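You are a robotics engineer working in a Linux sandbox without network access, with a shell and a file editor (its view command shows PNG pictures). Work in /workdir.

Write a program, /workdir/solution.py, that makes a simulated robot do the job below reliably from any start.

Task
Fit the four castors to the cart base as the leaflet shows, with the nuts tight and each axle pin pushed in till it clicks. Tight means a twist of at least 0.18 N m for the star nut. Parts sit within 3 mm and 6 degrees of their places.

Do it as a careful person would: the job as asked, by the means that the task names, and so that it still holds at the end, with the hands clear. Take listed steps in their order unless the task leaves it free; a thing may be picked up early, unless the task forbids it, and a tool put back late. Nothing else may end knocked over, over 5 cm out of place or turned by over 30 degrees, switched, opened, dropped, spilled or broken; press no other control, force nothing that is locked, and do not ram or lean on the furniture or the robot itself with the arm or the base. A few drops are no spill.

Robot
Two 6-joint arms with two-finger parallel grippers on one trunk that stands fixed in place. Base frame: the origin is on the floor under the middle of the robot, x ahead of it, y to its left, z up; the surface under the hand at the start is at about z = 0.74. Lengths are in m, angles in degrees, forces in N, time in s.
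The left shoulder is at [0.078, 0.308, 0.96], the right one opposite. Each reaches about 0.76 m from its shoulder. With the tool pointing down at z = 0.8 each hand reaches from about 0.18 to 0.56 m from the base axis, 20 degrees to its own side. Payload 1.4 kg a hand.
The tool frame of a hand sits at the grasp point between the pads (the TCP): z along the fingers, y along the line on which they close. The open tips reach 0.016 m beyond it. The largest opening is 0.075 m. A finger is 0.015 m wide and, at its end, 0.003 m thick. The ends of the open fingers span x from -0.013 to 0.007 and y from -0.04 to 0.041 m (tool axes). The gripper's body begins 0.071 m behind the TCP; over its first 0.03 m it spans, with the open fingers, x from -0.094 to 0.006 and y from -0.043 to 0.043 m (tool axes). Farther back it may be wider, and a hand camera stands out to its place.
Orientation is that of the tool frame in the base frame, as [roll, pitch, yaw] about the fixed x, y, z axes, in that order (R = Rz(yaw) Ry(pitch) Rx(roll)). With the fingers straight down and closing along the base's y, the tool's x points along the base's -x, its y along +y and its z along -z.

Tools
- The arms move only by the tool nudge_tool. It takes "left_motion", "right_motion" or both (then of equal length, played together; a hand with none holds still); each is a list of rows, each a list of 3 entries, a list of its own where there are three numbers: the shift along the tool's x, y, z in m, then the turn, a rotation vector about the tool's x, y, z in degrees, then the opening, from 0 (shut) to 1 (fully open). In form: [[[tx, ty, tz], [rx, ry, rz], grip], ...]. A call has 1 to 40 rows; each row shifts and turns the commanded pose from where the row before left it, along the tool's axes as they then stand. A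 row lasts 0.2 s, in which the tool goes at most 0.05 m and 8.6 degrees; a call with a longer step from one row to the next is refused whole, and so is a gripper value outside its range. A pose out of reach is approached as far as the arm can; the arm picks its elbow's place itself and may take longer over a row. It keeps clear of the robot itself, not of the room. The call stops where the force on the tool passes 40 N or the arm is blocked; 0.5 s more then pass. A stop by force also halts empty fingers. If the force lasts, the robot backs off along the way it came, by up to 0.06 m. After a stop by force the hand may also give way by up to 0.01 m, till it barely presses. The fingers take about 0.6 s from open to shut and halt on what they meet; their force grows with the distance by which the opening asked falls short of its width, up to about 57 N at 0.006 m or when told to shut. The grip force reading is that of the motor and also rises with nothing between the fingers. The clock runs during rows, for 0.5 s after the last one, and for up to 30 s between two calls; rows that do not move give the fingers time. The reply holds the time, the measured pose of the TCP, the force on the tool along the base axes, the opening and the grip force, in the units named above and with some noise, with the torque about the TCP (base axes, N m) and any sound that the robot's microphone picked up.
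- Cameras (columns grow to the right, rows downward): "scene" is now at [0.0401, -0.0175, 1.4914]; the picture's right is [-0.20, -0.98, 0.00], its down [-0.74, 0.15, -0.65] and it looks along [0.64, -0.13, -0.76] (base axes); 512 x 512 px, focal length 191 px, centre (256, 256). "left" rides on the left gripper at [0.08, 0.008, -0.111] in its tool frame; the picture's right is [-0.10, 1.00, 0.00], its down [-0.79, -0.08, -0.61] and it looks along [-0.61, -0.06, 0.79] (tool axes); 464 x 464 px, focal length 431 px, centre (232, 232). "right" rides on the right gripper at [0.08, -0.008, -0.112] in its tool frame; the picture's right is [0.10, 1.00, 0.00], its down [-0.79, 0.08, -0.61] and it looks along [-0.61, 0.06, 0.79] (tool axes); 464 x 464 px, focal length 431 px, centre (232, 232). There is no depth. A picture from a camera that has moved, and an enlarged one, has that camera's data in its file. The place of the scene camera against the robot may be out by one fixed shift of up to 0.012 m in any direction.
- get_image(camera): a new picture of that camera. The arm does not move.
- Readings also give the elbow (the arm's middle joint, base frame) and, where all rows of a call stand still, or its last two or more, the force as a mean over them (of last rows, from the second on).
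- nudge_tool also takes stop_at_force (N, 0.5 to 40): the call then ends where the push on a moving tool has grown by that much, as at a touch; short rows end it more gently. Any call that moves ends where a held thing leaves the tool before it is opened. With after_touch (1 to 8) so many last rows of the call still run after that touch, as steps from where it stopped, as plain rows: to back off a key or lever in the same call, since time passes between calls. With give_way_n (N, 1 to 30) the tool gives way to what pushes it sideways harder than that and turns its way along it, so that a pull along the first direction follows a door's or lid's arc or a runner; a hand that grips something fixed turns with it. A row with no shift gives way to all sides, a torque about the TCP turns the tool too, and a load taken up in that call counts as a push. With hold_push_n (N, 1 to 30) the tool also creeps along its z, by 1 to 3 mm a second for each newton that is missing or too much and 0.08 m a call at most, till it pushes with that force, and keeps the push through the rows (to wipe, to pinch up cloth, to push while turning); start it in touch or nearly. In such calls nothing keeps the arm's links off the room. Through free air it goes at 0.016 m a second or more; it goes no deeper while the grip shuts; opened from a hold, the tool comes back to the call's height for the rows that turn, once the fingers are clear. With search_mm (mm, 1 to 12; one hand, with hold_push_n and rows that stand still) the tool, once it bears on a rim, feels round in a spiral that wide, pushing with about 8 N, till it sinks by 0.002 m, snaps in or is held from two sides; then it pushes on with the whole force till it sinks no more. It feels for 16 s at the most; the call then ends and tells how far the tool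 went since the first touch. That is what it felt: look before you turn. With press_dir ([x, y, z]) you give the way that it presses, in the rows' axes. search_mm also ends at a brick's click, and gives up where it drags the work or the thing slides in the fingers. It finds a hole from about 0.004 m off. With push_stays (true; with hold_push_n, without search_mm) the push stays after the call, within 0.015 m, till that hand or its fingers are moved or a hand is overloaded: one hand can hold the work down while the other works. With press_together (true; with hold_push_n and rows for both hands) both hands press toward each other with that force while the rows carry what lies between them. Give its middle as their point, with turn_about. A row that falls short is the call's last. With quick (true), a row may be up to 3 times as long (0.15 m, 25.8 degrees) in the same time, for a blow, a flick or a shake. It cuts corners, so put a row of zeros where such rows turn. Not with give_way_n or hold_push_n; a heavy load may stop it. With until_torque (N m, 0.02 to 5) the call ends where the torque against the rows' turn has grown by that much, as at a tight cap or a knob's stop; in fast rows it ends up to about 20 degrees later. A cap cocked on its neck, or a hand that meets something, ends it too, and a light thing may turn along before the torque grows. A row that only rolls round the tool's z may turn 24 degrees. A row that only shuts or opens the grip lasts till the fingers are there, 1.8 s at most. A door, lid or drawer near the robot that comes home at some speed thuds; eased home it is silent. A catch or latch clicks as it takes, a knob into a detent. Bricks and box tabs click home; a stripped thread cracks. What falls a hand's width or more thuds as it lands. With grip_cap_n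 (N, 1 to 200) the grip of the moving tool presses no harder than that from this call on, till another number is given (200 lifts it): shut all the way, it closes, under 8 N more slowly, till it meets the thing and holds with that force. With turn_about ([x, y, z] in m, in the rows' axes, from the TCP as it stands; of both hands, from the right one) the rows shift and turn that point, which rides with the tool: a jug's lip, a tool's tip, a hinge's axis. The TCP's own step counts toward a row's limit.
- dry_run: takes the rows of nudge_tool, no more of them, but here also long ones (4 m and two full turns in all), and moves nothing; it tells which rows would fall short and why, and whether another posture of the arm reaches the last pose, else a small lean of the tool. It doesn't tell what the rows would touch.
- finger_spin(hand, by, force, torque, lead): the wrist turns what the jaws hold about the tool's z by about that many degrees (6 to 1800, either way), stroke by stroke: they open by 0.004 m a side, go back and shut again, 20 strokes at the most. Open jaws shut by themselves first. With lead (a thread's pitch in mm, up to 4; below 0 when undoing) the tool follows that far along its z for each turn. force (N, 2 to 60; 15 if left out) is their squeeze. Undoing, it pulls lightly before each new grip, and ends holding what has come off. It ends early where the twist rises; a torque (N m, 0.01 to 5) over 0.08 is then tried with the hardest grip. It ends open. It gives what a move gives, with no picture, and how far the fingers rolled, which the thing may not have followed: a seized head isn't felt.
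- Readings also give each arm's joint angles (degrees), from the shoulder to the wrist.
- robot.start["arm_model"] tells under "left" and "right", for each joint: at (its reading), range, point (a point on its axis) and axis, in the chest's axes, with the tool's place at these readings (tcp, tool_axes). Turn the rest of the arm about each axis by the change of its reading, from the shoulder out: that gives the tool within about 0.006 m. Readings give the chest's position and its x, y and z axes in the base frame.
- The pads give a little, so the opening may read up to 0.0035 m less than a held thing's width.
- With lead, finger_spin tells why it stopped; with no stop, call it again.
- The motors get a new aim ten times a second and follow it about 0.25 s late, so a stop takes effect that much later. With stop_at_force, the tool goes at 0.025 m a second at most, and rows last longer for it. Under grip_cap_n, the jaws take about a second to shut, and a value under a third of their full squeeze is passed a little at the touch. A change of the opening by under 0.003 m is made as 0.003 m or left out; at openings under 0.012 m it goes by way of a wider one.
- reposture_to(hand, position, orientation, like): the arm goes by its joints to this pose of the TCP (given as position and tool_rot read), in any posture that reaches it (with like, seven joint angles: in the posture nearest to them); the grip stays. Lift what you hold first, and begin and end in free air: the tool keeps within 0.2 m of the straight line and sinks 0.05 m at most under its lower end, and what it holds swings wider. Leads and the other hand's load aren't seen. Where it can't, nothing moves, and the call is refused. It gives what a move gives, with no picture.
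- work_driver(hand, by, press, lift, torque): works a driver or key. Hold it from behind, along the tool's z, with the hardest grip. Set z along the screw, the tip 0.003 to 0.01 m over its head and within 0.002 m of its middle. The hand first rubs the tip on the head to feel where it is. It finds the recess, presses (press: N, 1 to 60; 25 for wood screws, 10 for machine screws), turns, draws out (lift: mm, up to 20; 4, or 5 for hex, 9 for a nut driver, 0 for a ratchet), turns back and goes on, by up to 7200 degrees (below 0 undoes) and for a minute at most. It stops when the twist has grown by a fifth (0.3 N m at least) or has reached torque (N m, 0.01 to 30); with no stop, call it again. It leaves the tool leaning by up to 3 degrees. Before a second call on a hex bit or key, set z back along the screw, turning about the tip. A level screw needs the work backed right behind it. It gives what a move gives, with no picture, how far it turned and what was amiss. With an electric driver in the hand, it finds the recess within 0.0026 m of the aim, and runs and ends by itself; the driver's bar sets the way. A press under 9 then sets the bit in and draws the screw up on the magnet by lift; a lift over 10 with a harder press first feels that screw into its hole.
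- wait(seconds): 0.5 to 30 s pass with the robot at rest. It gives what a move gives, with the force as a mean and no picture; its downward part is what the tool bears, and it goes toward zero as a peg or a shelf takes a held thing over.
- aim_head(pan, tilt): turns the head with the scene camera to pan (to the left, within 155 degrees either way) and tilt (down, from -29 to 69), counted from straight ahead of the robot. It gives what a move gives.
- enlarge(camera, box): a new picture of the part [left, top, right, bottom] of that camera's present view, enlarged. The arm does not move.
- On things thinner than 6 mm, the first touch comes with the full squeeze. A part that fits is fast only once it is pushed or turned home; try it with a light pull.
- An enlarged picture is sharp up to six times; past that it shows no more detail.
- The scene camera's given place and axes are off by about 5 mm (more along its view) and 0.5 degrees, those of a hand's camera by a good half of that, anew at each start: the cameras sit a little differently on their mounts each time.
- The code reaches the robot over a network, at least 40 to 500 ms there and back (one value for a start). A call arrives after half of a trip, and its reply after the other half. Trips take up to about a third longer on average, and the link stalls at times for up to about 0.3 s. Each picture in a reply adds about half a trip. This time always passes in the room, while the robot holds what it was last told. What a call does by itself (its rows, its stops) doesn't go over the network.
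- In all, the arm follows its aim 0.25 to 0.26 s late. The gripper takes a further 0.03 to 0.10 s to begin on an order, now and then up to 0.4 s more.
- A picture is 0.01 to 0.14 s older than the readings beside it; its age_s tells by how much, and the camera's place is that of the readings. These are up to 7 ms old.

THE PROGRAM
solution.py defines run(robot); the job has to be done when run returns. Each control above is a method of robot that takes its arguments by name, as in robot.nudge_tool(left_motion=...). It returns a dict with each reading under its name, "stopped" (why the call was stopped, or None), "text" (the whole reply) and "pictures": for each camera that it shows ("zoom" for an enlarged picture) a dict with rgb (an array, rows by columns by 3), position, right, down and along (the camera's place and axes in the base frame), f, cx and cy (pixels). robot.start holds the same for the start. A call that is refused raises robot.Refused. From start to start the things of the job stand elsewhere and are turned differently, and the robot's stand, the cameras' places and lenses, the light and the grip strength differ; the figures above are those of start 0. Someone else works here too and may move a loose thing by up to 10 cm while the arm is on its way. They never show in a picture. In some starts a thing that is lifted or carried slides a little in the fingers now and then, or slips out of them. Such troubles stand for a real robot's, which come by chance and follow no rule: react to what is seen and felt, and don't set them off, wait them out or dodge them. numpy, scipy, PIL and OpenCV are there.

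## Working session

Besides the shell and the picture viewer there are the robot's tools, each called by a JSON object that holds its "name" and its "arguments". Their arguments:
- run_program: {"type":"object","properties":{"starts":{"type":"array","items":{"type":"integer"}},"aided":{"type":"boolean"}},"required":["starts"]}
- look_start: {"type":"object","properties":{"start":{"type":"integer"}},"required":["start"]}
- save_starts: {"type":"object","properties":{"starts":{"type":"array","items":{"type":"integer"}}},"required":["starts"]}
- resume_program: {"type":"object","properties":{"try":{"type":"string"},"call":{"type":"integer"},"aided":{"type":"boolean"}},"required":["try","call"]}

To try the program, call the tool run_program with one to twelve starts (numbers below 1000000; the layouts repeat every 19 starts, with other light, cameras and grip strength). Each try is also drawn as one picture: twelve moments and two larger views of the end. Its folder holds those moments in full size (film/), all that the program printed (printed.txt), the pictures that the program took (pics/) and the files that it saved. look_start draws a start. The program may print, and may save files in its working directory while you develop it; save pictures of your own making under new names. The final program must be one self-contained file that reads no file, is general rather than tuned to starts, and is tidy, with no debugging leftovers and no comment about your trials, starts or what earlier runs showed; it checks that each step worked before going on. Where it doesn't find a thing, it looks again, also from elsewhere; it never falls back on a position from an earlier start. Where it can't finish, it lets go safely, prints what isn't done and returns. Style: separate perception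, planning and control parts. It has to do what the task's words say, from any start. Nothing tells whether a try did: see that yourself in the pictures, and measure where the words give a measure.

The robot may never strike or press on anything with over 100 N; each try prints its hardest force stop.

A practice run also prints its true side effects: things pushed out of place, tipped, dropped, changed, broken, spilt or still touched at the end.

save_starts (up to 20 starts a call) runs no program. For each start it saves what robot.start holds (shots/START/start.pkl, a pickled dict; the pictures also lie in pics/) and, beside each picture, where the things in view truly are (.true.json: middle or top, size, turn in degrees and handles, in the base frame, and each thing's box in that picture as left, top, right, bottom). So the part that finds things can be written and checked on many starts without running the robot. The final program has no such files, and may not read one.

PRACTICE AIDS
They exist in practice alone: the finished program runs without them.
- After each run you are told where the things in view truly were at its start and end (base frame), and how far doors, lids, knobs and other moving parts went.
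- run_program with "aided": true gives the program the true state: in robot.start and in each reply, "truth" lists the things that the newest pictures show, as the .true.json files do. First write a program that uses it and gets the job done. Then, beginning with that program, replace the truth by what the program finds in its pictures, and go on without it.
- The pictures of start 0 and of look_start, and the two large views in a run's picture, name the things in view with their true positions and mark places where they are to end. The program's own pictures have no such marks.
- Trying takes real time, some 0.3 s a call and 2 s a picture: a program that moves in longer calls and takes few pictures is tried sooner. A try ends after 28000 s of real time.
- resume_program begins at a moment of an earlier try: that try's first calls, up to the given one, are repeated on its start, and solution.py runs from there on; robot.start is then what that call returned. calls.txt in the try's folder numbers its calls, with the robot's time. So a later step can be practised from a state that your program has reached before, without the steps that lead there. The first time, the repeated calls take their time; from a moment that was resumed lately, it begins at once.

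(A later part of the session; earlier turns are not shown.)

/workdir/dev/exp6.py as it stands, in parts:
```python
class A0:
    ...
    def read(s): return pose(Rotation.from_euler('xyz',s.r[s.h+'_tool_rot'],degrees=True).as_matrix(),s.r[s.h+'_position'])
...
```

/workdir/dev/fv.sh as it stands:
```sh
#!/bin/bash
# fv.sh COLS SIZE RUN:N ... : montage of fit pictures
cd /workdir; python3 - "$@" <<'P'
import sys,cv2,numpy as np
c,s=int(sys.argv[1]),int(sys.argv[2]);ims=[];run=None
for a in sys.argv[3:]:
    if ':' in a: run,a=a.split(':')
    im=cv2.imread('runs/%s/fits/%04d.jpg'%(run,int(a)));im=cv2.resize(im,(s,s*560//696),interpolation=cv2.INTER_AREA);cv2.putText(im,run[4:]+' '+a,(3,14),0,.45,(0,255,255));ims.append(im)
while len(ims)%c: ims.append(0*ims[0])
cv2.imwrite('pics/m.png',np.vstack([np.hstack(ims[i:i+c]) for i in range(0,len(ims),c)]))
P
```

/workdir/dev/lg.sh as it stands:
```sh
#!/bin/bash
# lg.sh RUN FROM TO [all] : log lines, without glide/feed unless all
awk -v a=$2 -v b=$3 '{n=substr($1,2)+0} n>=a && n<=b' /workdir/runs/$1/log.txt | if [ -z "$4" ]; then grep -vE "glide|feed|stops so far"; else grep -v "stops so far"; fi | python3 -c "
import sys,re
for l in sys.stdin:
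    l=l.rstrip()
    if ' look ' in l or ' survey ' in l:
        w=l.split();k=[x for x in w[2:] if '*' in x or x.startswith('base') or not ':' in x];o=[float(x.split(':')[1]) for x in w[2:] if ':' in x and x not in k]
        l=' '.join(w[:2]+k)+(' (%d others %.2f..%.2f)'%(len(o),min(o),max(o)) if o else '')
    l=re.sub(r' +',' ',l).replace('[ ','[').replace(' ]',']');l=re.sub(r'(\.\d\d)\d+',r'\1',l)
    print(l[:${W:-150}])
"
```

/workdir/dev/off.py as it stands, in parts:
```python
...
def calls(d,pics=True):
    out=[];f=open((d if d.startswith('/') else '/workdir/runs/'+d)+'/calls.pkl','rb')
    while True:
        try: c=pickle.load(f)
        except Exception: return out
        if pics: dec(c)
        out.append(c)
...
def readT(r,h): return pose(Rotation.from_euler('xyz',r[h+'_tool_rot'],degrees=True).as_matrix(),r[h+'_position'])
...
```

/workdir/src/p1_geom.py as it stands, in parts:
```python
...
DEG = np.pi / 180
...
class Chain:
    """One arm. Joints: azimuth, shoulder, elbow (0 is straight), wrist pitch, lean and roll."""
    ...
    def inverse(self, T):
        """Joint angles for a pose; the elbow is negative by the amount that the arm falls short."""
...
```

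{"name": "run_program", "arguments": {"starts": [3,4,5,6,8,10,17,18,21,19], "aided": true}}

```text
start 3: the program ran to its end; ended at 1634 s after 1025 calls; force stops 2, the hardest at 62 N; side effects: cb pin0 is still touched; picture: runs/019_start3/film.png
truly, at the start (base frame, m): cart base middle [0.543, -0.077, 0.773], turned -89.0 degrees; bumper pad middle [0.385, 0.299, 0.753], turned -89.0 degrees; castor fork middle [0.387, 0.161, 0.771], turned -89.0 degrees; castor wheel middle [0.394, -0.3, 0.776], turned -89.0 degrees; bumper pad middle [0.467, 0.3, 0.753], turned -89.0 degrees; castor fork middle [0.469, 0.162, 0.771], turned -89.0 degrees; castor wheel middle [0.476, -0.298, 0.776], turned -89.0 degrees; bumper pad middle [0.549, 0.301, 0.753], turned -89.0 degrees; castor fork middle [0.551, 0.163, 0.771], turned -89.0 degrees; castor wheel middle [0.558, -0.297, 0.776], turned -89.0 degrees; bumper pad middle [0.63, 0.303, 0.753], turned -89.0 degrees; castor fork middle [0.633, 0.165, 0.771], turned -89.0 degrees; castor wheel middle [0.64, -0.296, 0.776], turned -89.0 degrees; star nut middle [0.556, -0.459, 0.757], turned 126.0 degrees; star nut middle [0.348, -0.307, 0.757], turned -46.0 degrees; axle pin middle [0.482, -0.383, 0.763], turned -89.0 degrees
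truly, at the end (base frame, m): cart base middle [0.419, -0.108, 0.773], turned -91.0 degrees; bumper pad middle [0.494, -0.206, 0.779], turned 89.0 degrees; castor fork middle [0.495, -0.212, 0.805], turned 89.0 degrees; castor wheel middle [0.494, -0.237, 0.816], turned -92.0 degrees; bumper pad middle [0.342, -0.009, 0.779], turned 89.0 degrees; castor fork middle [0.342, -0.005, 0.805], turned -91.0 degrees; castor wheel middle [0.475, -0.298, 0.776], turned -89.0 degrees; bumper pad middle [0.548, 0.301, 0.753], turned -89.0 degrees; castor fork middle [0.55, 0.163, 0.771], turned -89.0 degrees; castor wheel middle [0.344, 0.02, 0.816], turned -91.0 degrees; bumper pad middle [0.63, 0.303, 0.753], turned -89.0 degrees; castor fork middle [0.632, 0.165, 0.771], turned -89.0 degrees; castor wheel middle [0.639, -0.296, 0.776], turned -89.0 degrees; star nut middle [0.342, -0.039, 0.795], turned 165.0 degrees; axle pin middle [0.563, -0.234, 0.813], turned 96.0 degrees; star nut middle [0.348, -0.307, 0.757], turned -46.0 degrees
y: job.persist(job.advance,site)
         ~~~~~~~~~~~^^^^^^^^^^^^^^^^^^
  File "solution.py", line 2118, in persist
    raise Trouble(reason)
<run_path>.Trouble: there is no place to put the pin down

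pad:+--+ fork:+--+ nut:+--+ wheel:+--+ pin:---- ['pin@1025 there is no place to put the pin down'] 1025 calls 2383 s

start 4: the program ran to its end; ended at 2030 s after 1504 calls; force stops 1, the hardest at 50 N; side effects: cb base is still touched; cb pin1 is still touched; picture: runs/019_start4/film.png
truly, at the start (base frame, m): cart base middle [0.545, -0.03, 0.773], turned -90.0 degrees; bumper pad middle [0.369, 0.346, 0.753], turned -150.0 degrees; castor fork middle [0.392, 0.21, 0.771], turned -90.0 degrees; castor wheel middle [0.392, -0.251, 0.776], turned -90.0 degrees; bumper pad middle [0.474, 0.348, 0.753], turned -90.0 degrees; castor fork middle [0.474, 0.21, 0.771], turned -90.0 degrees; castor wheel middle [0.474, -0.251, 0.776], turned -90.0 degrees; bumper pad middle [0.556, 0.348, 0.753], turned -90.0 degrees; castor fork middle [0.556, 0.21, 0.771], turned -90.0 degrees; castor wheel middle [0.556, -0.251, 0.776], turned -90.0 degrees; bumper pad middle [0.666, 0.349, 0.753], turned -28.0 degrees; castor fork middle [0.638, 0.21, 0.771], turned -90.0 degrees; castor wheel middle [0.638, -0.251, 0.776], turned -90.0 degrees; star nut middle [0.349, -0.508, 0.748], turned 155.0 degrees; axle pin middle [0.397, -0.335, 0.763], turned -90.0 degrees; star nut middle [0.365, -0.44, 0.757], turned 155.0 degrees
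truly, at the end (base frame, m): cart base middle [0.421, -0.017, 0.773], turned -93.0 degrees; bumper pad middle [0.494, -0.118, 0.779], turned -93.0 degrees; castor fork middle [0.495, -0.122, 0.805], turned 87.0 degrees; castor wheel middle [0.495, -0.147, 0.817], turned -93.0 degrees; bumper pad middle [0.347, 0.083, 0.779], turned 87.0 degrees; castor fork middle [0.347, 0.089, 0.805], turned -93.0 degrees; castor wheel middle [0.349, 0.114, 0.816], turned -93.0 degrees; bumper pad middle [0.556, 0.348, 0.753], turned -90.0 degrees; castor fork middle [0.556, 0.21, 0.771], turned -90.0 degrees; castor wheel middle [0.556, -0.25, 0.776], turned -90.0 degrees; bumper pad middle [0.666, 0.349, 0.753], turned -28.0 degrees; castor fork middle [0.638, 0.21, 0.771], turned -90.0 degrees; castor wheel middle [0.638, -0.25, 0.776], turned -90.0 degrees; axle pin middle [0.577, -0.143, 0.814], turned 25.0 degrees; star nut middle [0.346, 0.054, 0.795], turned -18.0 degrees; axle pin middle [0.559, -0.336, 0.763], turned -88.0 degrees
y: job.persist(job.advance,site)
         ~~~~~~~~~~~^^^^^^^^^^^^^^^^^^
  File "solution.py", line 2118, in persist
    raise Trouble(reason)
<run_path>.Trouble: there is no place to put the pin down

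pad:+--+ fork:+--+ nut:+--+ wheel:+--+ pin:---- ['pin@1504 there is no place to put the pin down'] 1504 calls 3179 s

start 5: the program ran to its end; ended at 1546 s after 921 calls; force stops 1, the hardest at 42 N; side effects: none; picture: runs/019_start5/film.png
truly, at the start (base frame, m): cart base middle [0.545, -0.03, 0.773], turned -90.0 degrees; bumper pad middle [0.368, 0.331, 0.753], turned -9.0 degrees; castor fork middle [0.392, 0.21, 0.771], turned -90.0 degrees; castor wheel middle [0.392, -0.251, 0.776], turned -90.0 degrees; bumper pad middle [0.474, 0.348, 0.753], turned -90.0 degrees; castor fork middle [0.474, 0.21, 0.771], turned -90.0 degrees; castor wheel middle [0.474, -0.251, 0.776], turned -90.0 degrees; bumper pad middle [0.556, 0.348, 0.753], turned -90.0 degrees; castor fork middle [0.556, 0.21, 0.771], turned -90.0 degrees; castor wheel middle [0.556, -0.251, 0.776], turned -90.0 degrees; castor fork middle [0.638, 0.21, 0.771], turned -90.0 degrees; castor wheel middle [0.638, -0.251, 0.776], turned -90.0 degrees; star nut middle [0.429, -0.451, 0.757], turned -33.0 degrees; axle pin middle [0.397, -0.335, 0.763], turned -90.0 degrees; star nut middle [0.431, -0.51, 0.748], turned -137.0 degrees; star nut middle [0.519, -0.375, 0.757], turned 13.0 degrees
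truly, at the end (base frame, m): cart base middle [0.411, -0.01, 0.773], turned -90.0 degrees; bumper pad middle [0.49, -0.108, 0.779], turned 90.0 degrees; castor fork middle [0.49, -0.113, 0.805], turned 90.0 degrees; castor wheel middle [0.491, -0.137, 0.817], turned -90.0 degrees; bumper pad middle [0.334, 0.087, 0.779], turned -90.0 degrees; castor fork middle [0.332, 0.091, 0.805], turned -90.0 degrees; castor wheel middle [0.333, 0.116, 0.816], turned -90.0 degrees; bumper pad middle [0.556, 0.348, 0.753], turned -90.0 degrees; castor fork middle [0.556, 0.21, 0.771], turned -90.0 degrees; castor wheel middle [0.556, -0.25, 0.776], turned -90.0 degrees; bumper pad middle [0.638, 0.348, 0.753], turned -90.0 degrees; castor fork middle [0.638, 0.21, 0.771], turned -90.0 degrees; castor wheel middle [0.638, -0.251, 0.776], turned -90.0 degrees; star nut middle [0.429, -0.45, 0.757], turned -35.0 degrees; axle pin middle [0.397, -0.365, 0.756], turned 37.0 degrees; star nut middle [0.429, -0.511, 0.748], turned -137.0 degrees

    self.carry(arm, goal)
    ~~~~~~~~~~^^^^^^^^^^^
  File "solution.py", line 1735, in carry
    raise Trouble("the hand was stopped as it rose")
<run_path>.Trouble: the hand was stopped as it rose

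pad:+--+ fork:+--+ nut:+--+ wheel:+--+ pin:---- ['pin@911 the hand was stopped as it rose', 'pin@920 the hand was stopped as it rose'] 921 calls 2360 s

start 6: the program ran to its end; ended at 1608 s after 1318 calls; force stops 2, the hardest at 64 N; side effects: cb base is still touched; cb pin2 is still touched; picture: runs/019_start6/film.png
truly, at the start (base frame, m): cart base middle [0.545, -0.08, 0.773], turned -90.0 degrees; bumper pad middle [0.392, 0.298, 0.753], turned -90.0 degrees; castor fork middle [0.392, 0.16, 0.771], turned -90.0 degrees; castor wheel middle [0.392, -0.301, 0.776], turned -90.0 degrees; bumper pad middle [0.474, 0.298, 0.753], turned -90.0 degrees; castor fork middle [0.474, 0.16, 0.771], turned -90.0 degrees; castor wheel middle [0.474, -0.301, 0.776], turned -90.0 degrees; bumper pad middle [0.556, 0.298, 0.753], turned -90.0 degrees; castor fork middle [0.556, 0.16, 0.771], turned -90.0 degrees; castor wheel middle [0.556, -0.301, 0.776], turned -90.0 degrees; bumper pad middle [0.67, 0.305, 0.753], turned 94.0 degrees; castor fork middle [0.638, 0.16, 0.771], turned -90.0 degrees; castor wheel middle [0.638, -0.301, 0.776], turned -90.0 degrees; star nut middle [0.384, -0.428, 0.757], turned 66.0 degrees; axle pin middle [0.397, -0.385, 0.763], turned -90.0 degrees; star nut middle [0.455, -0.42, 0.757], turned 12.0 degrees
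truly, at the end (base frame, m): cart base middle [0.43, -0.092, 0.773], turned -89.0 degrees; bumper pad middle [0.51, -0.188, 0.779], turned -89.0 degrees; castor fork middle [0.51, -0.192, 0.805], turned 92.0 degrees; castor wheel middle [0.51, -0.217, 0.816], turned -88.0 degrees; bumper pad middle [0.403, 0.22, 0.753], turned -60.0 degrees; castor fork middle [0.349, 0.008, 0.805], turned -89.0 degrees; castor wheel middle [0.348, 0.033, 0.817], turned -89.0 degrees; bumper pad middle [0.35, 0.002, 0.779], turned -89.0 degrees; castor fork middle [0.556, 0.16, 0.771], turned -90.0 degrees; castor wheel middle [0.556, -0.301, 0.776], turned -90.0 degrees; bumper pad middle [0.67, 0.305, 0.753], turned 94.0 degrees; castor fork middle [0.638, 0.16, 0.771], turned -90.0 degrees; castor wheel middle [0.638, -0.301, 0.776], turned -90.0 degrees; star nut middle [0.384, -0.428, 0.757], turned 66.0 degrees; star nut middle [0.35, -0.027, 0.795], turned 1.0 degrees; star nut middle [0.45, -0.555, 0.748], turned 138.0 degrees
y: job.persist(job.advance,site)
         ~~~~~~~~~~~^^^^^^^^^^^^^^^^^^
  File "solution.py", line 2118, in persist
    raise Trouble(reason)
<run_path>.Trouble: there is no place to put the pin down

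pad:+--+ fork:+--+ nut:+--+ wheel:+--+ pin:---- ['pin@1318 there is no place to put the pin down'] 1318 calls 2679 s

start 8: the program ran to its end; ended at 1175 s after 831 calls; force stops 1, the hardest at 47 N; side effects: cb base is still touched; cb pin0 is still touched; picture: runs/019_start8/film.png
truly, at the start (base frame, m): cart base middle [0.546, -0.028, 0.773], turned -90.0 degrees; bumper pad middle [0.356, 0.369, 0.753], turned 61.0 degrees; castor fork middle [0.395, 0.214, 0.771], turned -90.0 degrees; castor wheel middle [0.392, -0.247, 0.776], turned -90.0 degrees; bumper pad middle [0.478, 0.351, 0.753], turned -90.0 degrees; castor fork middle [0.477, 0.213, 0.771], turned -90.0 degrees; castor wheel middle [0.474, -0.248, 0.776], turned -90.0 degrees; bumper pad middle [0.56, 0.35, 0.753], turned -90.0 degrees; castor fork middle [0.559, 0.212, 0.771], turned -90.0 degrees; castor wheel middle [0.556, -0.248, 0.776], turned -90.0 degrees; bumper pad middle [0.676, 0.338, 0.753], turned 107.0 degrees; castor fork middle [0.641, 0.212, 0.771], turned -90.0 degrees; castor wheel middle [0.638, -0.249, 0.776], turned -90.0 degrees; star nut middle [0.449, -0.509, 0.748], turned 47.0 degrees; axle pin middle [0.396, -0.332, 0.763], turned -90.0 degrees; star nut middle [0.421, -0.429, 0.757], turned 52.0 degrees
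truly, at the end (base frame, m): cart base middle [0.426, -0.001, 0.773], turned -89.0 degrees; bumper pad middle [0.506, -0.097, 0.779], turned 91.0 degrees; castor fork middle [0.505, -0.102, 0.805], turned 92.0 degrees; castor wheel middle [0.505, -0.127, 0.817], turned -87.0 degrees; bumper pad middle [0.346, 0.095, 0.779], turned 91.0 degrees; castor fork middle [0.347, 0.099, 0.805], turned -89.0 degrees; castor wheel middle [0.347, 0.124, 0.817], turned -89.0 degrees; bumper pad middle [0.56, 0.35, 0.753], turned -90.0 degrees; castor fork middle [0.559, 0.212, 0.771], turned -90.0 degrees; castor wheel middle [0.556, -0.248, 0.776], turned -90.0 degrees; bumper pad middle [0.676, 0.338, 0.753], turned 107.0 degrees; castor fork middle [0.641, 0.212, 0.771], turned -90.0 degrees; castor wheel middle [0.638, -0.249, 0.776], turned -90.0 degrees; star nut middle [0.449, -0.509, 0.748], turned 47.0 degrees; axle pin middle [0.571, -0.124, 0.817], turned 78.0 degrees; star nut middle [0.421, -0.429, 0.757], turned 52.0 degrees
y: job.persist(job.advance,site)
         ~~~~~~~~~~~^^^^^^^^^^^^^^^^^^
  File "solution.py", line 2118, in persist
    raise Trouble(reason)
<run_path>.Trouble: there is no place to put the pin down

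pad:+--+ fork:+--+ nut:+--+ wheel:+--+ pin:---- ['pin@831 there is no place to put the pin down'] 831 calls 1789 s

start 10: the program ran to its end; ended at 2221 s after 1530 calls; force stops 0; side effects: none; picture: runs/019_start10/film.png
truly, at the start (base frame, m): cart base middle [0.545, 0.07, 0.773], turned -90.0 degrees; bumper pad middle [0.392, 0.448, 0.753], turned -90.0 degrees; castor fork middle [0.392, 0.31, 0.771], turned -90.0 degrees; castor wheel middle [0.392, -0.151, 0.776], turned -90.0 degrees; bumper pad middle [0.474, 0.448, 0.753], turned -90.0 degrees; castor fork middle [0.474, 0.31, 0.771], turned -90.0 degrees; castor wheel middle [0.474, -0.151, 0.776], turned -90.0 degrees; bumper pad middle [0.556, 0.448, 0.753], turned -90.0 degrees; castor fork middle [0.556, 0.31, 0.771], turned -90.0 degrees; castor wheel middle [0.556, -0.151, 0.776], turned -90.0 degrees; bumper pad middle [0.684, 0.438, 0.753], turned -14.0 degrees; castor fork middle [0.638, 0.31, 0.771], turned -90.0 degrees; castor wheel middle [0.638, -0.151, 0.776], turned -90.0 degrees; star nut middle [0.476, -0.381, 0.749], turned -150.0 degrees; axle pin middle [0.397, -0.235, 0.763], turned -90.0 degrees; star nut middle [0.521, -0.288, 0.757], turned -46.0 degrees
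truly, at the end (base frame, m): cart base middle [0.427, 0.035, 0.773], turned -90.0 degrees; bumper pad middle [0.503, -0.062, 0.779], turned 90.0 degrees; castor fork middle [0.504, -0.068, 0.805], turned 89.0 degrees; castor wheel middle [0.504, -0.093, 0.817], turned -91.0 degrees; bumper pad middle [0.348, 0.133, 0.779], turned 89.0 degrees; castor fork middle [0.349, 0.138, 0.805], turned -90.0 degrees; castor wheel middle [0.349, 0.163, 0.817], turned -90.0 degrees; bumper pad middle [0.556, 0.448, 0.753], turned -90.0 degrees; castor fork middle [0.556, 0.31, 0.771], turned -90.0 degrees; castor wheel middle [0.519, -0.201, 0.759], turned 16.0 degrees; bumper pad middle [0.684, 0.438, 0.753], turned -14.0 degrees; castor fork middle [0.638, 0.31, 0.771], turned -90.0 degrees; castor wheel middle [0.638, -0.151, 0.776], turned -90.0 degrees; star nut middle [0.476, -0.381, 0.749], turned -151.0 degrees; star nut middle [0.349, 0.102, 0.795], turned 137.0 degrees; axle pin middle [0.342, 0.163, 0.818], turned -90.0 degrees
pad:+--+ fork:+--+ nut:+--+ wheel:+--+ pin:+--+ [] 1530 calls 4071 s

start 17: the program ran to its end; ended at 1642 s after 1180 calls; force stops 0; side effects: none; picture: runs/019_start17/film.png
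truly, at the start (base frame, m): cart base middle [0.545, -0.03, 0.773], turned -90.0 degrees; bumper pad middle [0.353, 0.356, 0.753], turned -70.0 degrees; castor fork middle [0.392, 0.21, 0.771], turned -90.0 degrees; castor wheel middle [0.392, -0.251, 0.776], turned -90.0 degrees; bumper pad middle [0.474, 0.348, 0.753], turned -90.0 degrees; castor fork middle [0.474, 0.21, 0.771], turned -90.0 degrees; castor wheel middle [0.474, -0.251, 0.776], turned -90.0 degrees; bumper pad middle [0.556, 0.348, 0.753], turned -90.0 degrees; castor fork middle [0.556, 0.21, 0.771], turned -90.0 degrees; castor wheel middle [0.556, -0.251, 0.776], turned -90.0 degrees; bumper pad middle [0.638, 0.348, 0.753], turned -90.0 degrees; castor fork middle [0.638, 0.21, 0.771], turned -90.0 degrees; castor wheel middle [0.638, -0.251, 0.776], turned -90.0 degrees; star nut middle [0.357, -0.454, 0.757], turned -171.0 degrees; axle pin middle [0.397, -0.335, 0.763], turned -90.0 degrees; star nut middle [0.344, -0.296, 0.757], turned -117.0 degrees
truly, at the end (base frame, m): cart base middle [0.425, -0.014, 0.773], turned -91.0 degrees; bumper pad middle [0.502, -0.112, 0.779], turned -91.0 degrees; castor fork middle [0.503, -0.117, 0.805], turned 89.0 degrees; castor wheel middle [0.502, -0.142, 0.817], turned -91.0 degrees; bumper pad middle [0.349, 0.085, 0.779], turned 89.0 degrees; castor fork middle [0.348, 0.088, 0.805], turned -91.0 degrees; castor wheel middle [0.349, 0.113, 0.817], turned -91.0 degrees; bumper pad middle [0.556, 0.348, 0.753], turned -90.0 degrees; castor fork middle [0.556, 0.21, 0.771], turned -90.0 degrees; castor wheel middle [0.556, -0.25, 0.776], turned -90.0 degrees; bumper pad middle [0.638, 0.348, 0.753], turned -90.0 degrees; castor fork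 middle [0.638, 0.21, 0.771], turned -90.0 degrees; castor wheel middle [0.638, -0.25, 0.776], turned -90.0 degrees; star nut middle [0.357, -0.454, 0.757], turned -171.0 degrees; star nut middle [0.344, -0.296, 0.757], turned -117.0 degrees; axle pin middle [0.341, 0.113, 0.818], turned -90.0 degrees
pad:+--+ fork:+--+ nut:+--+ wheel:+--+ pin:+--+ [] 1180 calls 2657 s

start 18: the program ran to its end; ended at 2057 s after 1513 calls; force stops 2, the hardest at 53 N; side effects: none; picture: runs/019_start18/film.png
truly, at the start (base frame, m): cart base middle [0.544, 0.019, 0.773], turned -90.0 degrees; bumper pad middle [0.359, 0.408, 0.753], turned 172.0 degrees; castor fork middle [0.391, 0.259, 0.771], turned -90.0 degrees; castor wheel middle [0.392, -0.202, 0.776], turned -90.0 degrees; bumper pad middle [0.472, 0.397, 0.753], turned -90.0 degrees; castor fork middle [0.473, 0.259, 0.771], turned -90.0 degrees; castor wheel middle [0.474, -0.202, 0.776], turned -90.0 degrees; bumper pad middle [0.554, 0.397, 0.753], turned -90.0 degrees; castor fork middle [0.555, 0.259, 0.771], turned -90.0 degrees; castor wheel middle [0.556, -0.201, 0.776], turned -90.0 degrees; bumper pad middle [0.664, 0.414, 0.753], turned 50.0 degrees; castor fork middle [0.637, 0.259, 0.771], turned -90.0 degrees; castor wheel middle [0.638, -0.201, 0.776], turned -90.0 degrees; star nut middle [0.51, -0.404, 0.757], turned -6.0 degrees; axle pin middle [0.397, -0.286, 0.763], turned -90.0 degrees; star nut middle [0.331, -0.317, 0.751], turned 130.0 degrees
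truly, at the end (base frame, m): cart base middle [0.428, 0.011, 0.773], turned -88.0 degrees; bumper pad middle [0.51, -0.083, 0.779], turned 92.0 degrees; castor fork middle [0.51, -0.089, 0.805], turned 93.0 degrees; castor wheel middle [0.512, -0.114, 0.816], turned -87.0 degrees; bumper pad middle [0.348, 0.105, 0.779], turned 92.0 degrees; castor fork middle [0.348, 0.11, 0.805], turned -88.0 degrees; castor wheel middle [0.348, 0.135, 0.817], turned -88.0 degrees; bumper pad middle [0.554, 0.397, 0.753], turned -90.0 degrees; castor fork middle [0.555, 0.259, 0.771], turned -90.0 degrees; castor wheel middle [0.554, -0.252, 0.776], turned 83.0 degrees; bumper pad middle [0.664, 0.413, 0.753], turned 50.0 degrees; castor fork middle [0.637, 0.259, 0.771], turned -90.0 degrees; castor wheel middle [0.638, -0.201, 0.776], turned -90.0 degrees; star nut middle [0.348, 0.076, 0.795], turned 38.0 degrees; star nut middle [0.331, -0.317, 0.751], turned 131.0 degrees; axle pin middle [0.34, 0.135, 0.818], turned -89.0 degrees
pad:+--+ fork:+--+ nut:+--+ wheel:+--+ pin:---+ ['pin@1396 the fingers did not get hold of the pin'] 1513 calls 3334 s

start 21: the program ran to its end; ended at 1828 s after 1362 calls; force stops 2, the hardest at 44 N; side effects: cb pin2 is still touched; picture: runs/019_start21/film.png
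truly, at the start (base frame, m): cart base middle [0.554, 0.081, 0.773], turned 85.0 degrees; bumper pad middle [0.392, 0.448, 0.753], turned -90.0 degrees; castor fork middle [0.392, 0.31, 0.771], turned -90.0 degrees; castor wheel middle [0.392, -0.151, 0.776], turned -90.0 degrees; bumper pad middle [0.474, 0.448, 0.753], turned -90.0 degrees; castor fork middle [0.474, 0.31, 0.771], turned -90.0 degrees; castor wheel middle [0.474, -0.151, 0.776], turned -90.0 degrees; bumper pad middle [0.556, 0.448, 0.753], turned -90.0 degrees; castor fork middle [0.556, 0.31, 0.771], turned -90.0 degrees; castor wheel middle [0.556, -0.151, 0.776], turned -90.0 degrees; bumper pad middle [0.656, 0.413, 0.753], turned 172.0 degrees; castor fork middle [0.638, 0.31, 0.771], turned -90.0 degrees; castor wheel middle [0.638, -0.151, 0.776], turned -90.0 degrees; star nut middle [0.434, -0.364, 0.757], turned 140.0 degrees; axle pin middle [0.397, -0.235, 0.763], turned -90.0 degrees; star nut middle [0.52, -0.401, 0.748], turned 77.0 degrees
truly, at the end (base frame, m): cart base middle [0.414, 0.09, 0.773], turned 90.0 degrees; bumper pad middle [0.493, -0.007, 0.779], turned 91.0 degrees; castor fork middle [0.492, -0.012, 0.805], turned 92.0 degrees; castor wheel middle [0.492, -0.037, 0.816], turned -88.0 degrees; bumper pad middle [0.336, 0.188, 0.779], turned 90.0 degrees; castor fork middle [0.336, 0.192, 0.805], turned -90.0 degrees; castor wheel middle [0.336, 0.216, 0.817], turned -90.0 degrees; bumper pad middle [0.556, 0.448, 0.753], turned -90.0 degrees; castor fork middle [0.556, 0.31, 0.771], turned -90.0 degrees; castor wheel middle [0.556, -0.151, 0.776], turned -90.0 degrees; bumper pad middle [0.656, 0.413, 0.753], turned 172.0 degrees; castor fork middle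 [0.638, 0.31, 0.771], turned -90.0 degrees; castor wheel middle [0.638, -0.151, 0.776], turned -90.0 degrees; star nut middle [0.336, 0.157, 0.795], turned -169.0 degrees; axle pin middle [0.562, -0.037, 0.756], turned 92.0 degrees; star nut middle [0.52, -0.401, 0.748], turned 77.0 degrees
  try: job.persist(job.advance,site)
         ~~~~~~~~~~~^^^^^^^^^^^^^^^^^^
  File "solution.py", line 2118, in persist
    raise Trouble(reason)
<run_path>.Trouble: the pin is no longer where it was

pad:+--+ fork:+--+ nut:+--+ wheel:+--+ pin:---- ['pin@1362 the pin is no longer where it was'] 1362 calls 2651 s

start 19: the program ran to its end; ended at 2038 s after 1285 calls; force stops 1, the hardest at 46 N; side effects: none; picture: runs/019_start19/film.png
truly, at the start (base frame, m): cart base middle [0.545, -0.08, 0.773], turned -90.0 degrees; bumper pad middle [0.37, 0.287, 0.753], turned 104.0 degrees; castor fork middle [0.392, 0.16, 0.771], turned -90.0 degrees; castor wheel middle [0.392, -0.301, 0.776], turned -90.0 degrees; bumper pad middle [0.474, 0.298, 0.753], turned -90.0 degrees; castor fork middle [0.474, 0.16, 0.771], turned -90.0 degrees; castor wheel middle [0.474, -0.301, 0.776], turned -90.0 degrees; bumper pad middle [0.556, 0.298, 0.753], turned -90.0 degrees; castor fork middle [0.556, 0.16, 0.771], turned -90.0 degrees; castor wheel middle [0.556, -0.301, 0.776], turned -90.0 degrees; bumper pad middle [0.638, 0.298, 0.753], turned -90.0 degrees; castor fork middle [0.638, 0.16, 0.771], turned -90.0 degrees; castor wheel middle [0.638, -0.301, 0.776], turned -90.0 degrees; star nut middle [0.465, -0.471, 0.757], turned 172.0 degrees; axle pin middle [0.397, -0.385, 0.763], turned -90.0 degrees; star nut middle [0.539, -0.462, 0.757],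 turned 37.0 degrees
truly, at the end (base frame, m): cart base middle [0.425, -0.1, 0.773], turned -91.0 degrees; bumper pad middle [0.501, -0.199, 0.779], turned 89.0 degrees; castor fork middle [0.502, -0.203, 0.805], turned 89.0 degrees; castor wheel middle [0.502, -0.228, 0.816], turned -91.0 degrees; bumper pad middle [0.35, -0.002, 0.779], turned 89.0 degrees; castor fork middle [0.349, 0.004, 0.805], turned -90.0 degrees; castor wheel middle [0.474, -0.301, 0.776], turned -90.0 degrees; bumper pad middle [0.556, 0.298, 0.753], turned -90.0 degrees; castor fork middle [0.556, 0.16, 0.771], turned -90.0 degrees; castor wheel middle [0.556, -0.301, 0.776], turned -90.0 degrees; bumper pad middle [0.638, 0.298, 0.753], turned -90.0 degrees; castor fork middle [0.638, 0.16, 0.771], turned -90.0 degrees; castor wheel middle [0.349, 0.03, 0.817], turned -90.0 degrees; star nut middle [0.465, -0.471, 0.757], turned 172.0 degrees; axle pin middle [0.383, -0.082, 0.782], turned 65.0 degrees; star nut middle [0.539, -0.462, 0.757], turned 37.0 degrees
pad:+--+ fork:+--+ nut:+--+ wheel:+--+ pin:---- ['pin@1271 the hand was stopped on its way', 'pin@1280 the hand was stopped on its way'] 1285 calls 3164 s
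```

```bash
cd /workdir && cp -r src src019 && for s in 3 8 17 10; do echo "== $s"; n=$(grep -m1 "===== pin" runs/019_start$s/log.txt | cut -d']' -f1 | tr -d '['); W=170 dev/lg.sh 019_start$s $n 9999 | grep -E "=====|pick|drop|gate|entered|TROUBLE|HEARD|squeez|placed|gripped|held" | head -24; done
```

```text
== 3
[720] ===== pin (1, -1) [0.52 -0.23]
[720] pick pin [0.41 -0.38 0.76] (1, -1) start 0.0 total 7.1 right grip 3 10 153
[731] gripped pin gap 12.4 short 0.7
[733] held pin 0.55 gap 12.4 vs grip [0.14 -0.04 0.26 0.21 -1.63 1.19]
[733] drop pin 7.1 153 [0.43 -0.21]
[747] pick pin [0.43 -0.2 0.78] (1, -1) start 0.3 total 0.5 right grip 12 20 0
[758] gripped pin gap 12.2 short -0.2
[760] held pin 0.65 gap 12.2 vs grip [0.45 0.05 -0.07 -0.02 0.66 -0.06]
[760] drop pin 0.0 0 [0.53 -0.23]
[772] gate pin aim 0.0 [-28.62 1.02 -0.14] 0.4 true-belief [-1.9 -1.2 1.2]
[779] entered pin left 17.0 [-26.96 1.12 1.73] 1.2 true-belief [-1.3 -1.1 0.5]
[790] gate pin aim -1.2 [-29.21 1.93 -0.78] 0.4 true-belief [-1.5 -0.3 0.9]
[799] entered pin left 13.5 [-23.52 0.85 7.9] 42.2 true-belief [-5.5 0.1 -11.5]
[801] drop pin inf 0 [0.53 -0.23]
[816] pick pin [0.42 -0.1 0.78] (1, -1) start 0.2 total 0.4 right grip 12 20 0
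[827] gripped pin gap 12.4 short -0.5
[829] held pin 0.63 gap 12.4 vs grip [-0.93 -0.03 -1.21 0.02 -0.81 0.05]
[829] drop pin 0.5 0 [0.53 -0.23]
[840] gate pin aim 0.0 [-28.57 2.07 -1.3] 0.3 true-belief [-1.8 -1. -1.6]
[847] entered pin left 19.8 [-29.77 1.63 9.3] 10.3 true-belief [-2.1 -0.5 1.]
[851] HEARD None ['right hand out of reach, approached as far as the arm can: row 1 (row 1: joint 3, 4 at its end (1 is at the shoulder); short by 0.00 m and 0.0 degrees)
[853] HEARD stopped in row 2 (right hand): the arm was blocked; the commanded pose is now the measured one ['right hand out of reach, approached as far as the arm can: ro
[854] gate pin aim -1.2 [-61.38 -2.26 -15.96] 41.2 true-belief [-36.2 -2.1 -31.3]
[858] HEARD stopped in row 1 (right hand): the arm was blocked; the commanded pose is now the measured one ['stopped in row 1 (right hand): the arm was blocked; the comma
== 8
[741] ===== pin (1, -1) [0.52 -0.13]
[741] pick pin [0.39 -0.34 0.76] (1, -1) start 0.0 total 7.1 right grip 3 10 33
[752] gripped pin gap 12.5 short -0.1
[754] held pin 0.52 gap 12.5 vs grip [-0.74 -0.05 0.62 0.15 -1.25 0.85]
[754] drop pin 6.7 33 [0.39 -0.01]
[768] pick pin [0.38 -0.01 0.78] (1, -1) start 0.3 total 0.6 right grip 12 20 0
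[779] gripped pin gap 12.3 short 0.1
[781] held pin 0.63 gap 12.3 vs grip [-0.13 -0.03 -0.21 -0.07 0.38 -0.2]
[781] drop pin 0.1 0 [0.53 -0.13]
[792] gate pin aim 0.0 [-29.3 1.86 -0.65] 0.1 true-belief [-0.8 0.5 0.7]
[799] entered pin left 15.2 [-25.19 1.78 3.9] 8.2 true-belief [1.3 0.6 -3.8]
[810] gate pin aim -1.2 [-30.45 0.3 -2.68] 1.7 true-belief [5.1 0.9 -9.5]
[821] entered pin left 10.9 [-20.88 1.26 22.02] 49.8 true-belief [4.1 4.2 -26.1]
[822] HEARD stopped in row 5 (right hand): the force on the tool passed its limit at 47 N (the readings are from after the stop); the commanded pose is now the measured o
[823] drop pin inf 0 [0.53 -0.13]
[823] TROUBLE there is no place to put the pin down
[824] held pin 0.00 gap 12.3 vs grip [-10. -1. -16.43 -3.38 80.7 -9.29]
[824] TROUBLE there is no place to put the pin down
[825] held pin 0.00 gap 12.3 vs grip [-10. -1. -16.43 -3.38 80.7 -9.29]
[825] TROUBLE there is no place to put the pin down
[826] held pin 0.00 gap 12.3 vs grip [-10. -1. -16.43 -3.38 80.7 -9.29]
[826] TROUBLE there is no place to put the pin down
[827] held pin 0.00 gap 12.3 vs grip [-10. -1. -16.43 -3.38 80.7 -9.29]
[827] TROUBLE there is no place to put the pin down
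== 17
[717] ===== pin (1, -1) [0.52 -0.14]
[717] pick pin [0.4 -0.33 0.76] (1, -1) start 0.0 total 6.7 right grip 3 10 264
[728] gripped pin gap 12.4 short 1.0
[730] held pin 0.62 gap 12.4 vs grip [2.32 0.08 0.53 0.13 -1.18 0.73]
[730] drop pin 6.7 370 [0.52 -0.41]
[744] pick pin [0.49 -0.4 0.75] (1, -1) start 0.3 total 0.6 right grip 12 20 0
[755] gripped pin gap 12.2 short 1.0
[757] held pin 0.62 gap 12.2 vs grip [1.63 0.13 -0.13 0.1 0.78 0.27]
[757] drop pin 0.1 0 [0.53 -0.14]
[768] gate pin aim 0.0 [-28.6 -0.69 -0.68] 0.4 true-belief [-0.8 -0.7 0.6]
[777] entered pin left 10.8 [-20.78 -0.03 7.74] 30.0 true-belief [-0.8 0.4 -10.2]
[779] drop pin inf 0 [0.53 -0.14]
[793] pick pin [0.43 -0.11 0.78] (1, -1) start 0.2 total 0.4 right grip 12 20 0
[804] gripped pin gap 12.2 short 1.7
[806] held pin 0.65 gap 12.2 vs grip [2.57 0.15 0.15 0.11 0.43 0.3]
[806] drop pin 0.1 0 [0.53 -0.14]
[818] gate pin aim 0.0 [-29.05 0.15 -0.23] 0.3 true-belief [-0.2 -0.8 0.2]
[827] entered pin left 10.6 [-20.65 -0.16 7.87] 30.1 true-belief [-0.7 0.3 -10.3]
[829] drop pin inf 0 [0.53 -0.14]
[843] pick pin [0.43 -0.11 0.78] (1, -1) start 0.2 total 0.4 right grip 12 20 0
[854] gripped pin gap 12.4 short 0.8
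[856] held pin 0.60 gap 12.4 vs grip [0.77 0.18 0.92 -0.04 0.61 -0.1]
[856] drop pin 0.1 0 [0.53 -0.14]
[868] gate pin aim 0.0 [-29.64 0.24 -1.91] 0.6 true-belief [-0.8 -0.7 0.9]
== 10
[663] ===== pin (1, -1) [0.52 -0.1]
[663] pick pin [0.39 -0.24 0.76] (1, -1) start 0.0 total 6.8 right grip 3 10 35
[674] gripped pin gap 12.6 short 0.8
[676] held pin 0.53 gap 12.4 vs grip [-1.1 0.01 0.14 0.04 -1.13 0.23]
[676] drop pin 6.8 35 [0.39 0.03]
[690] pick pin [0.38 0.03 0.78] (1, -1) start 0.3 total 0.7 right grip 12 20 0
[701] gripped pin gap 12.2 short 1.9
[703] held pin 0.58 gap 12.2 vs grip [2.38 0.01 0.77 -0.06 0.85 -0.17]
[703] drop pin 0.2 0 [0.53 -0.1]
[714] gate pin aim 0.0 [-28.8 0.89 0.36] 0.5 true-belief [-0.5 0.6 1.6]
[721] entered pin left 20.5 [-30.52 -0.51 11.8] 1.5 true-belief [-1.3 1.2 1.4]
[732] gate pin aim -1.2 [-28.42 0.34 -1.45] 0.1 true-belief [-1.1 0.1 1.5]
[741] entered pin left 9.2 [-19.21 2.39 8.48] 42.9 true-belief [0.3 4.1 -12.]
[743] drop pin inf 0 [0.53 -0.1]
[758] pick pin [0.51 -0.29 0.76] (1, -1) start 0.2 total 0.5 right grip 12 20 0
[769] gripped pin gap 12.4 short 1.1
[771] held pin 0.67 gap 12.4 vs grip [-0.3 -0.05 -0.68 -0.14 -0.26 -0.39]
[771] drop pin 0.2 0 [0.53 -0.1]
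[782] gate pin aim 0.0 [-29.42 -0.37 -1.02] 0.5 true-belief [1.5 1.7 -1.]
[794] entered pin left 5.0 [-14.98 3.01 9.69] 41.6 true-belief [0.2 4.3 -13.1]
[796] drop pin inf 0 [0.53 -0.1]
[811] pick pin [0.42 -0.07 0.78] (1, -1) start 0.2 total 0.6 right grip 12 20 0
[822] gripped pin gap 12.4 short 1.1
[824] held pin 0.58 gap 12.4 vs grip [-0.14 -0. 0.03 0.1 0.58 0.28]
```

```bash
cd /workdir && W=130 dev/lg.sh 019_start17 806 828 a | grep -v look; W=130 dev/lg.sh 019_start10 709 721 a | grep -v look; cat > /tmp/t.py <<'EOF'
exec(open('/workdir/dev/off.py').read())
C=calls('019_start17',False);ch=Chain(C[0][2],'right')
for n in range(809,828):
    name,kw,r,_=C[n]
    if name!='nudge_tool': print(n,name);continue
    T=readT(r,'right');print(n,T[:3,3]*1e3,ch.inverse(T)/DEG,np.array(r['right_ft_force']),len(kw['right_motion']))
EOF
python3 /tmp/t.py; dev/fv.sh 3 420 019_start17:818 827 019_start10:714 721 741 794
```

```text
[806] held pin 0.65 gap 12.2 vs grip [2.57 0.15 0.15 0.11 0.43 0.3]
[806] drop pin 0.1 0 [0.53 -0.14]
[811] glide 40.9 left 39.5 [-0.01 -2.88 -1.38 -0.02 0.2 -0.74]
[812] glide 36.5 left 35.4 [0. -3.03 -10.07 -0.31 0.69 -0.45]
[813] glide 32.2 left 31.5 [0. -2.58 -10.56 -0.41 1.09 -0.38]
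[815] glide 27.9 left 29.1 [-0.01 -1.75 0.36 -0.19 0.15 -0.39]
[816] glide 23.5 left 23.9 [-0. -0.91 -0.74 -0.29 0.14 -0.22]
[817] glide 19.2 left 19.1 [0. 0.15 -0.43 0.18 0.15 0.15]
[818] gate pin aim 0.0 [-29.05 0.15 -0.23] 0.3 true-belief [-0.2 -0.8 0.2]
[819] feed 16.1 left 17.6 [0. 0.] [-0. -0.09 0.5 0.19 0.24 0.11]
[820] feed 13.1 left 15.9 [0. 0.] [-0. -0.11 0.5 0.2 0.04 0.11]
[821] feed 10.1 left 13.7 [0. 0.] [0. 0.07 -0.01 0.29 -0.16 0.15]
[822] feed 7.1 left 11.4 [0. 0.] [0. 0.74 0.88 0.3 -0.36 0.25]
[823] feed 4.1 left 11.1 [0. 0.] [0. 0.74 0.57 0.49 -0.76 0.22]
[824] feed 1.1 left 10.9 [0. 0.] [0. 0.73 1.06 0.59 -1.36 0.16]
[825] feed -1.9 left 10.5 [0. 0.] [0. 0.82 1.04 0.69 -1.96 0.1]
[827] entered pin left 10.6 [-20.65 -0.16 7.87] 30.1 true-belief [-0.7 0.3 -10.3]
[709] glide 32.2 left 31.2 [-0.02 -0.46 -5.9 -0.26 0.69 0.19]
[711] glide 27.9 left 28.0 [0. 0.03 -0.22 0.07 0.15 0.08]
[712] glide 23.5 left 23.4 [-0.01 -0.38 -0.1 0.09 0.35 0.18]
[713] glide 19.2 left 19.2 [-0.02 -1. 0.31 0.09 0.35 0.18]
[714] gate pin aim 0.0 [-28.8 0.89 0.36] 0.5 true-belief [-0.5 0.6 1.6]
[715] feed 15.9 left 19.0 [0. 0.] [-0. -0.42 0.93 0.28 -0.17 0.08]
[716] feed 12.9 left 19.0 [0. 0.] [-0.01 -0.52 1.39 0.31 -0.78 0.03]
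[717] feed 9.9 left 18.7 [0. 0.] [-0. -0.43 2.14 0.2 -1.58 -0.16]
[718] feed 6.9 left 18.2 [0. 0.] [-0. -0.43 2.89 0.31 -2.2 -0.28]
[719] feed 5.2 left 17.9 [0. 0.] [-0. -0.43 3.36 0.35 -2.61 -0.33]
[721] entered pin left 20.5 [-30.52 -0.51 11.8] 1.5 true-belief [-1.3 1.2 1.4]
809 get_image
810 [ 573.4 -147.   840.5] [15.83 54.73 42.75 60.71  1.56 15.46] [0.6 1.1 0.6] 2
811 [ 573.7 -147.3  830.7] [15.75 56.31 41.89 60.8   1.33 15.  ] [-4.3 -1.8 -0.1] 1
812 [ 569.6 -147.4  822. ] [15.9  56.22 43.95 59.38  1.41 14.82] [1.4 0.  0.2] 1
813 [ 565.8 -146.9  821.5] [16.06 55.69 44.99 59.28  1.42 14.91] [ 3.1  0.6 -0.8] 1
814 get_image
815 [ 562.9 -143.7  833.1] [16.46 53.12 47.32 58.36  1.31 14.8 ] [ 3.8  0.8 -0.1] 2
816 [ 557.8 -142.8  832. ] [16.75 51.9  49.81 57.11  1.44 14.89] [ 2.4 -0.2 -0.6] 1
817 [ 553.  -141.7  832.3] [16.86 50.6  52.18 55.92  0.93 14.8 ] [ 2.6  1.  -0.1] 1
818 get_image
819 [ 551.3 -141.7  832.9] [16.91 50.13 52.9  55.67  0.95 14.85] [ 4.1  2.5 -0.9] 1
820 [ 549.7 -141.7  832.9] [16.99 49.52 54.04 54.95  1.03 14.9 ] [2.8 1.  0.4] 1
821 [ 547.5 -141.5  832.4] [17.07 48.81 55.5  53.98  1.01 14.96] [2.4 0.1 0.3] 1
822 [ 545.2 -140.8  833.3] [17.24 48.06 56.68 53.36  1.09 15.  ] [ 4.  -0.4 -1.5] 1
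823 [ 544.9 -140.8  833. ] [17.23 47.58 57.71 52.37  1.03 15.04] [2.8 0.3 0.1] 1
824 [ 544.7 -140.8  833.5] [17.27 46.92 58.91 51.23  1.15 15.11] [ 3.3 -0.5 -1.5] 1
825 [ 544.3 -140.7  833.5] [17.33 46.27 60.21 49.98  1.27 15.18] [ 3.4 -0.1 -1. ] 1
826 [ 544.9 -141.   833.2] [17.29 47.81 57.19 52.94  1.29 15.12] [-2.2 -1.6 -3.7] 2
827 get_image
```

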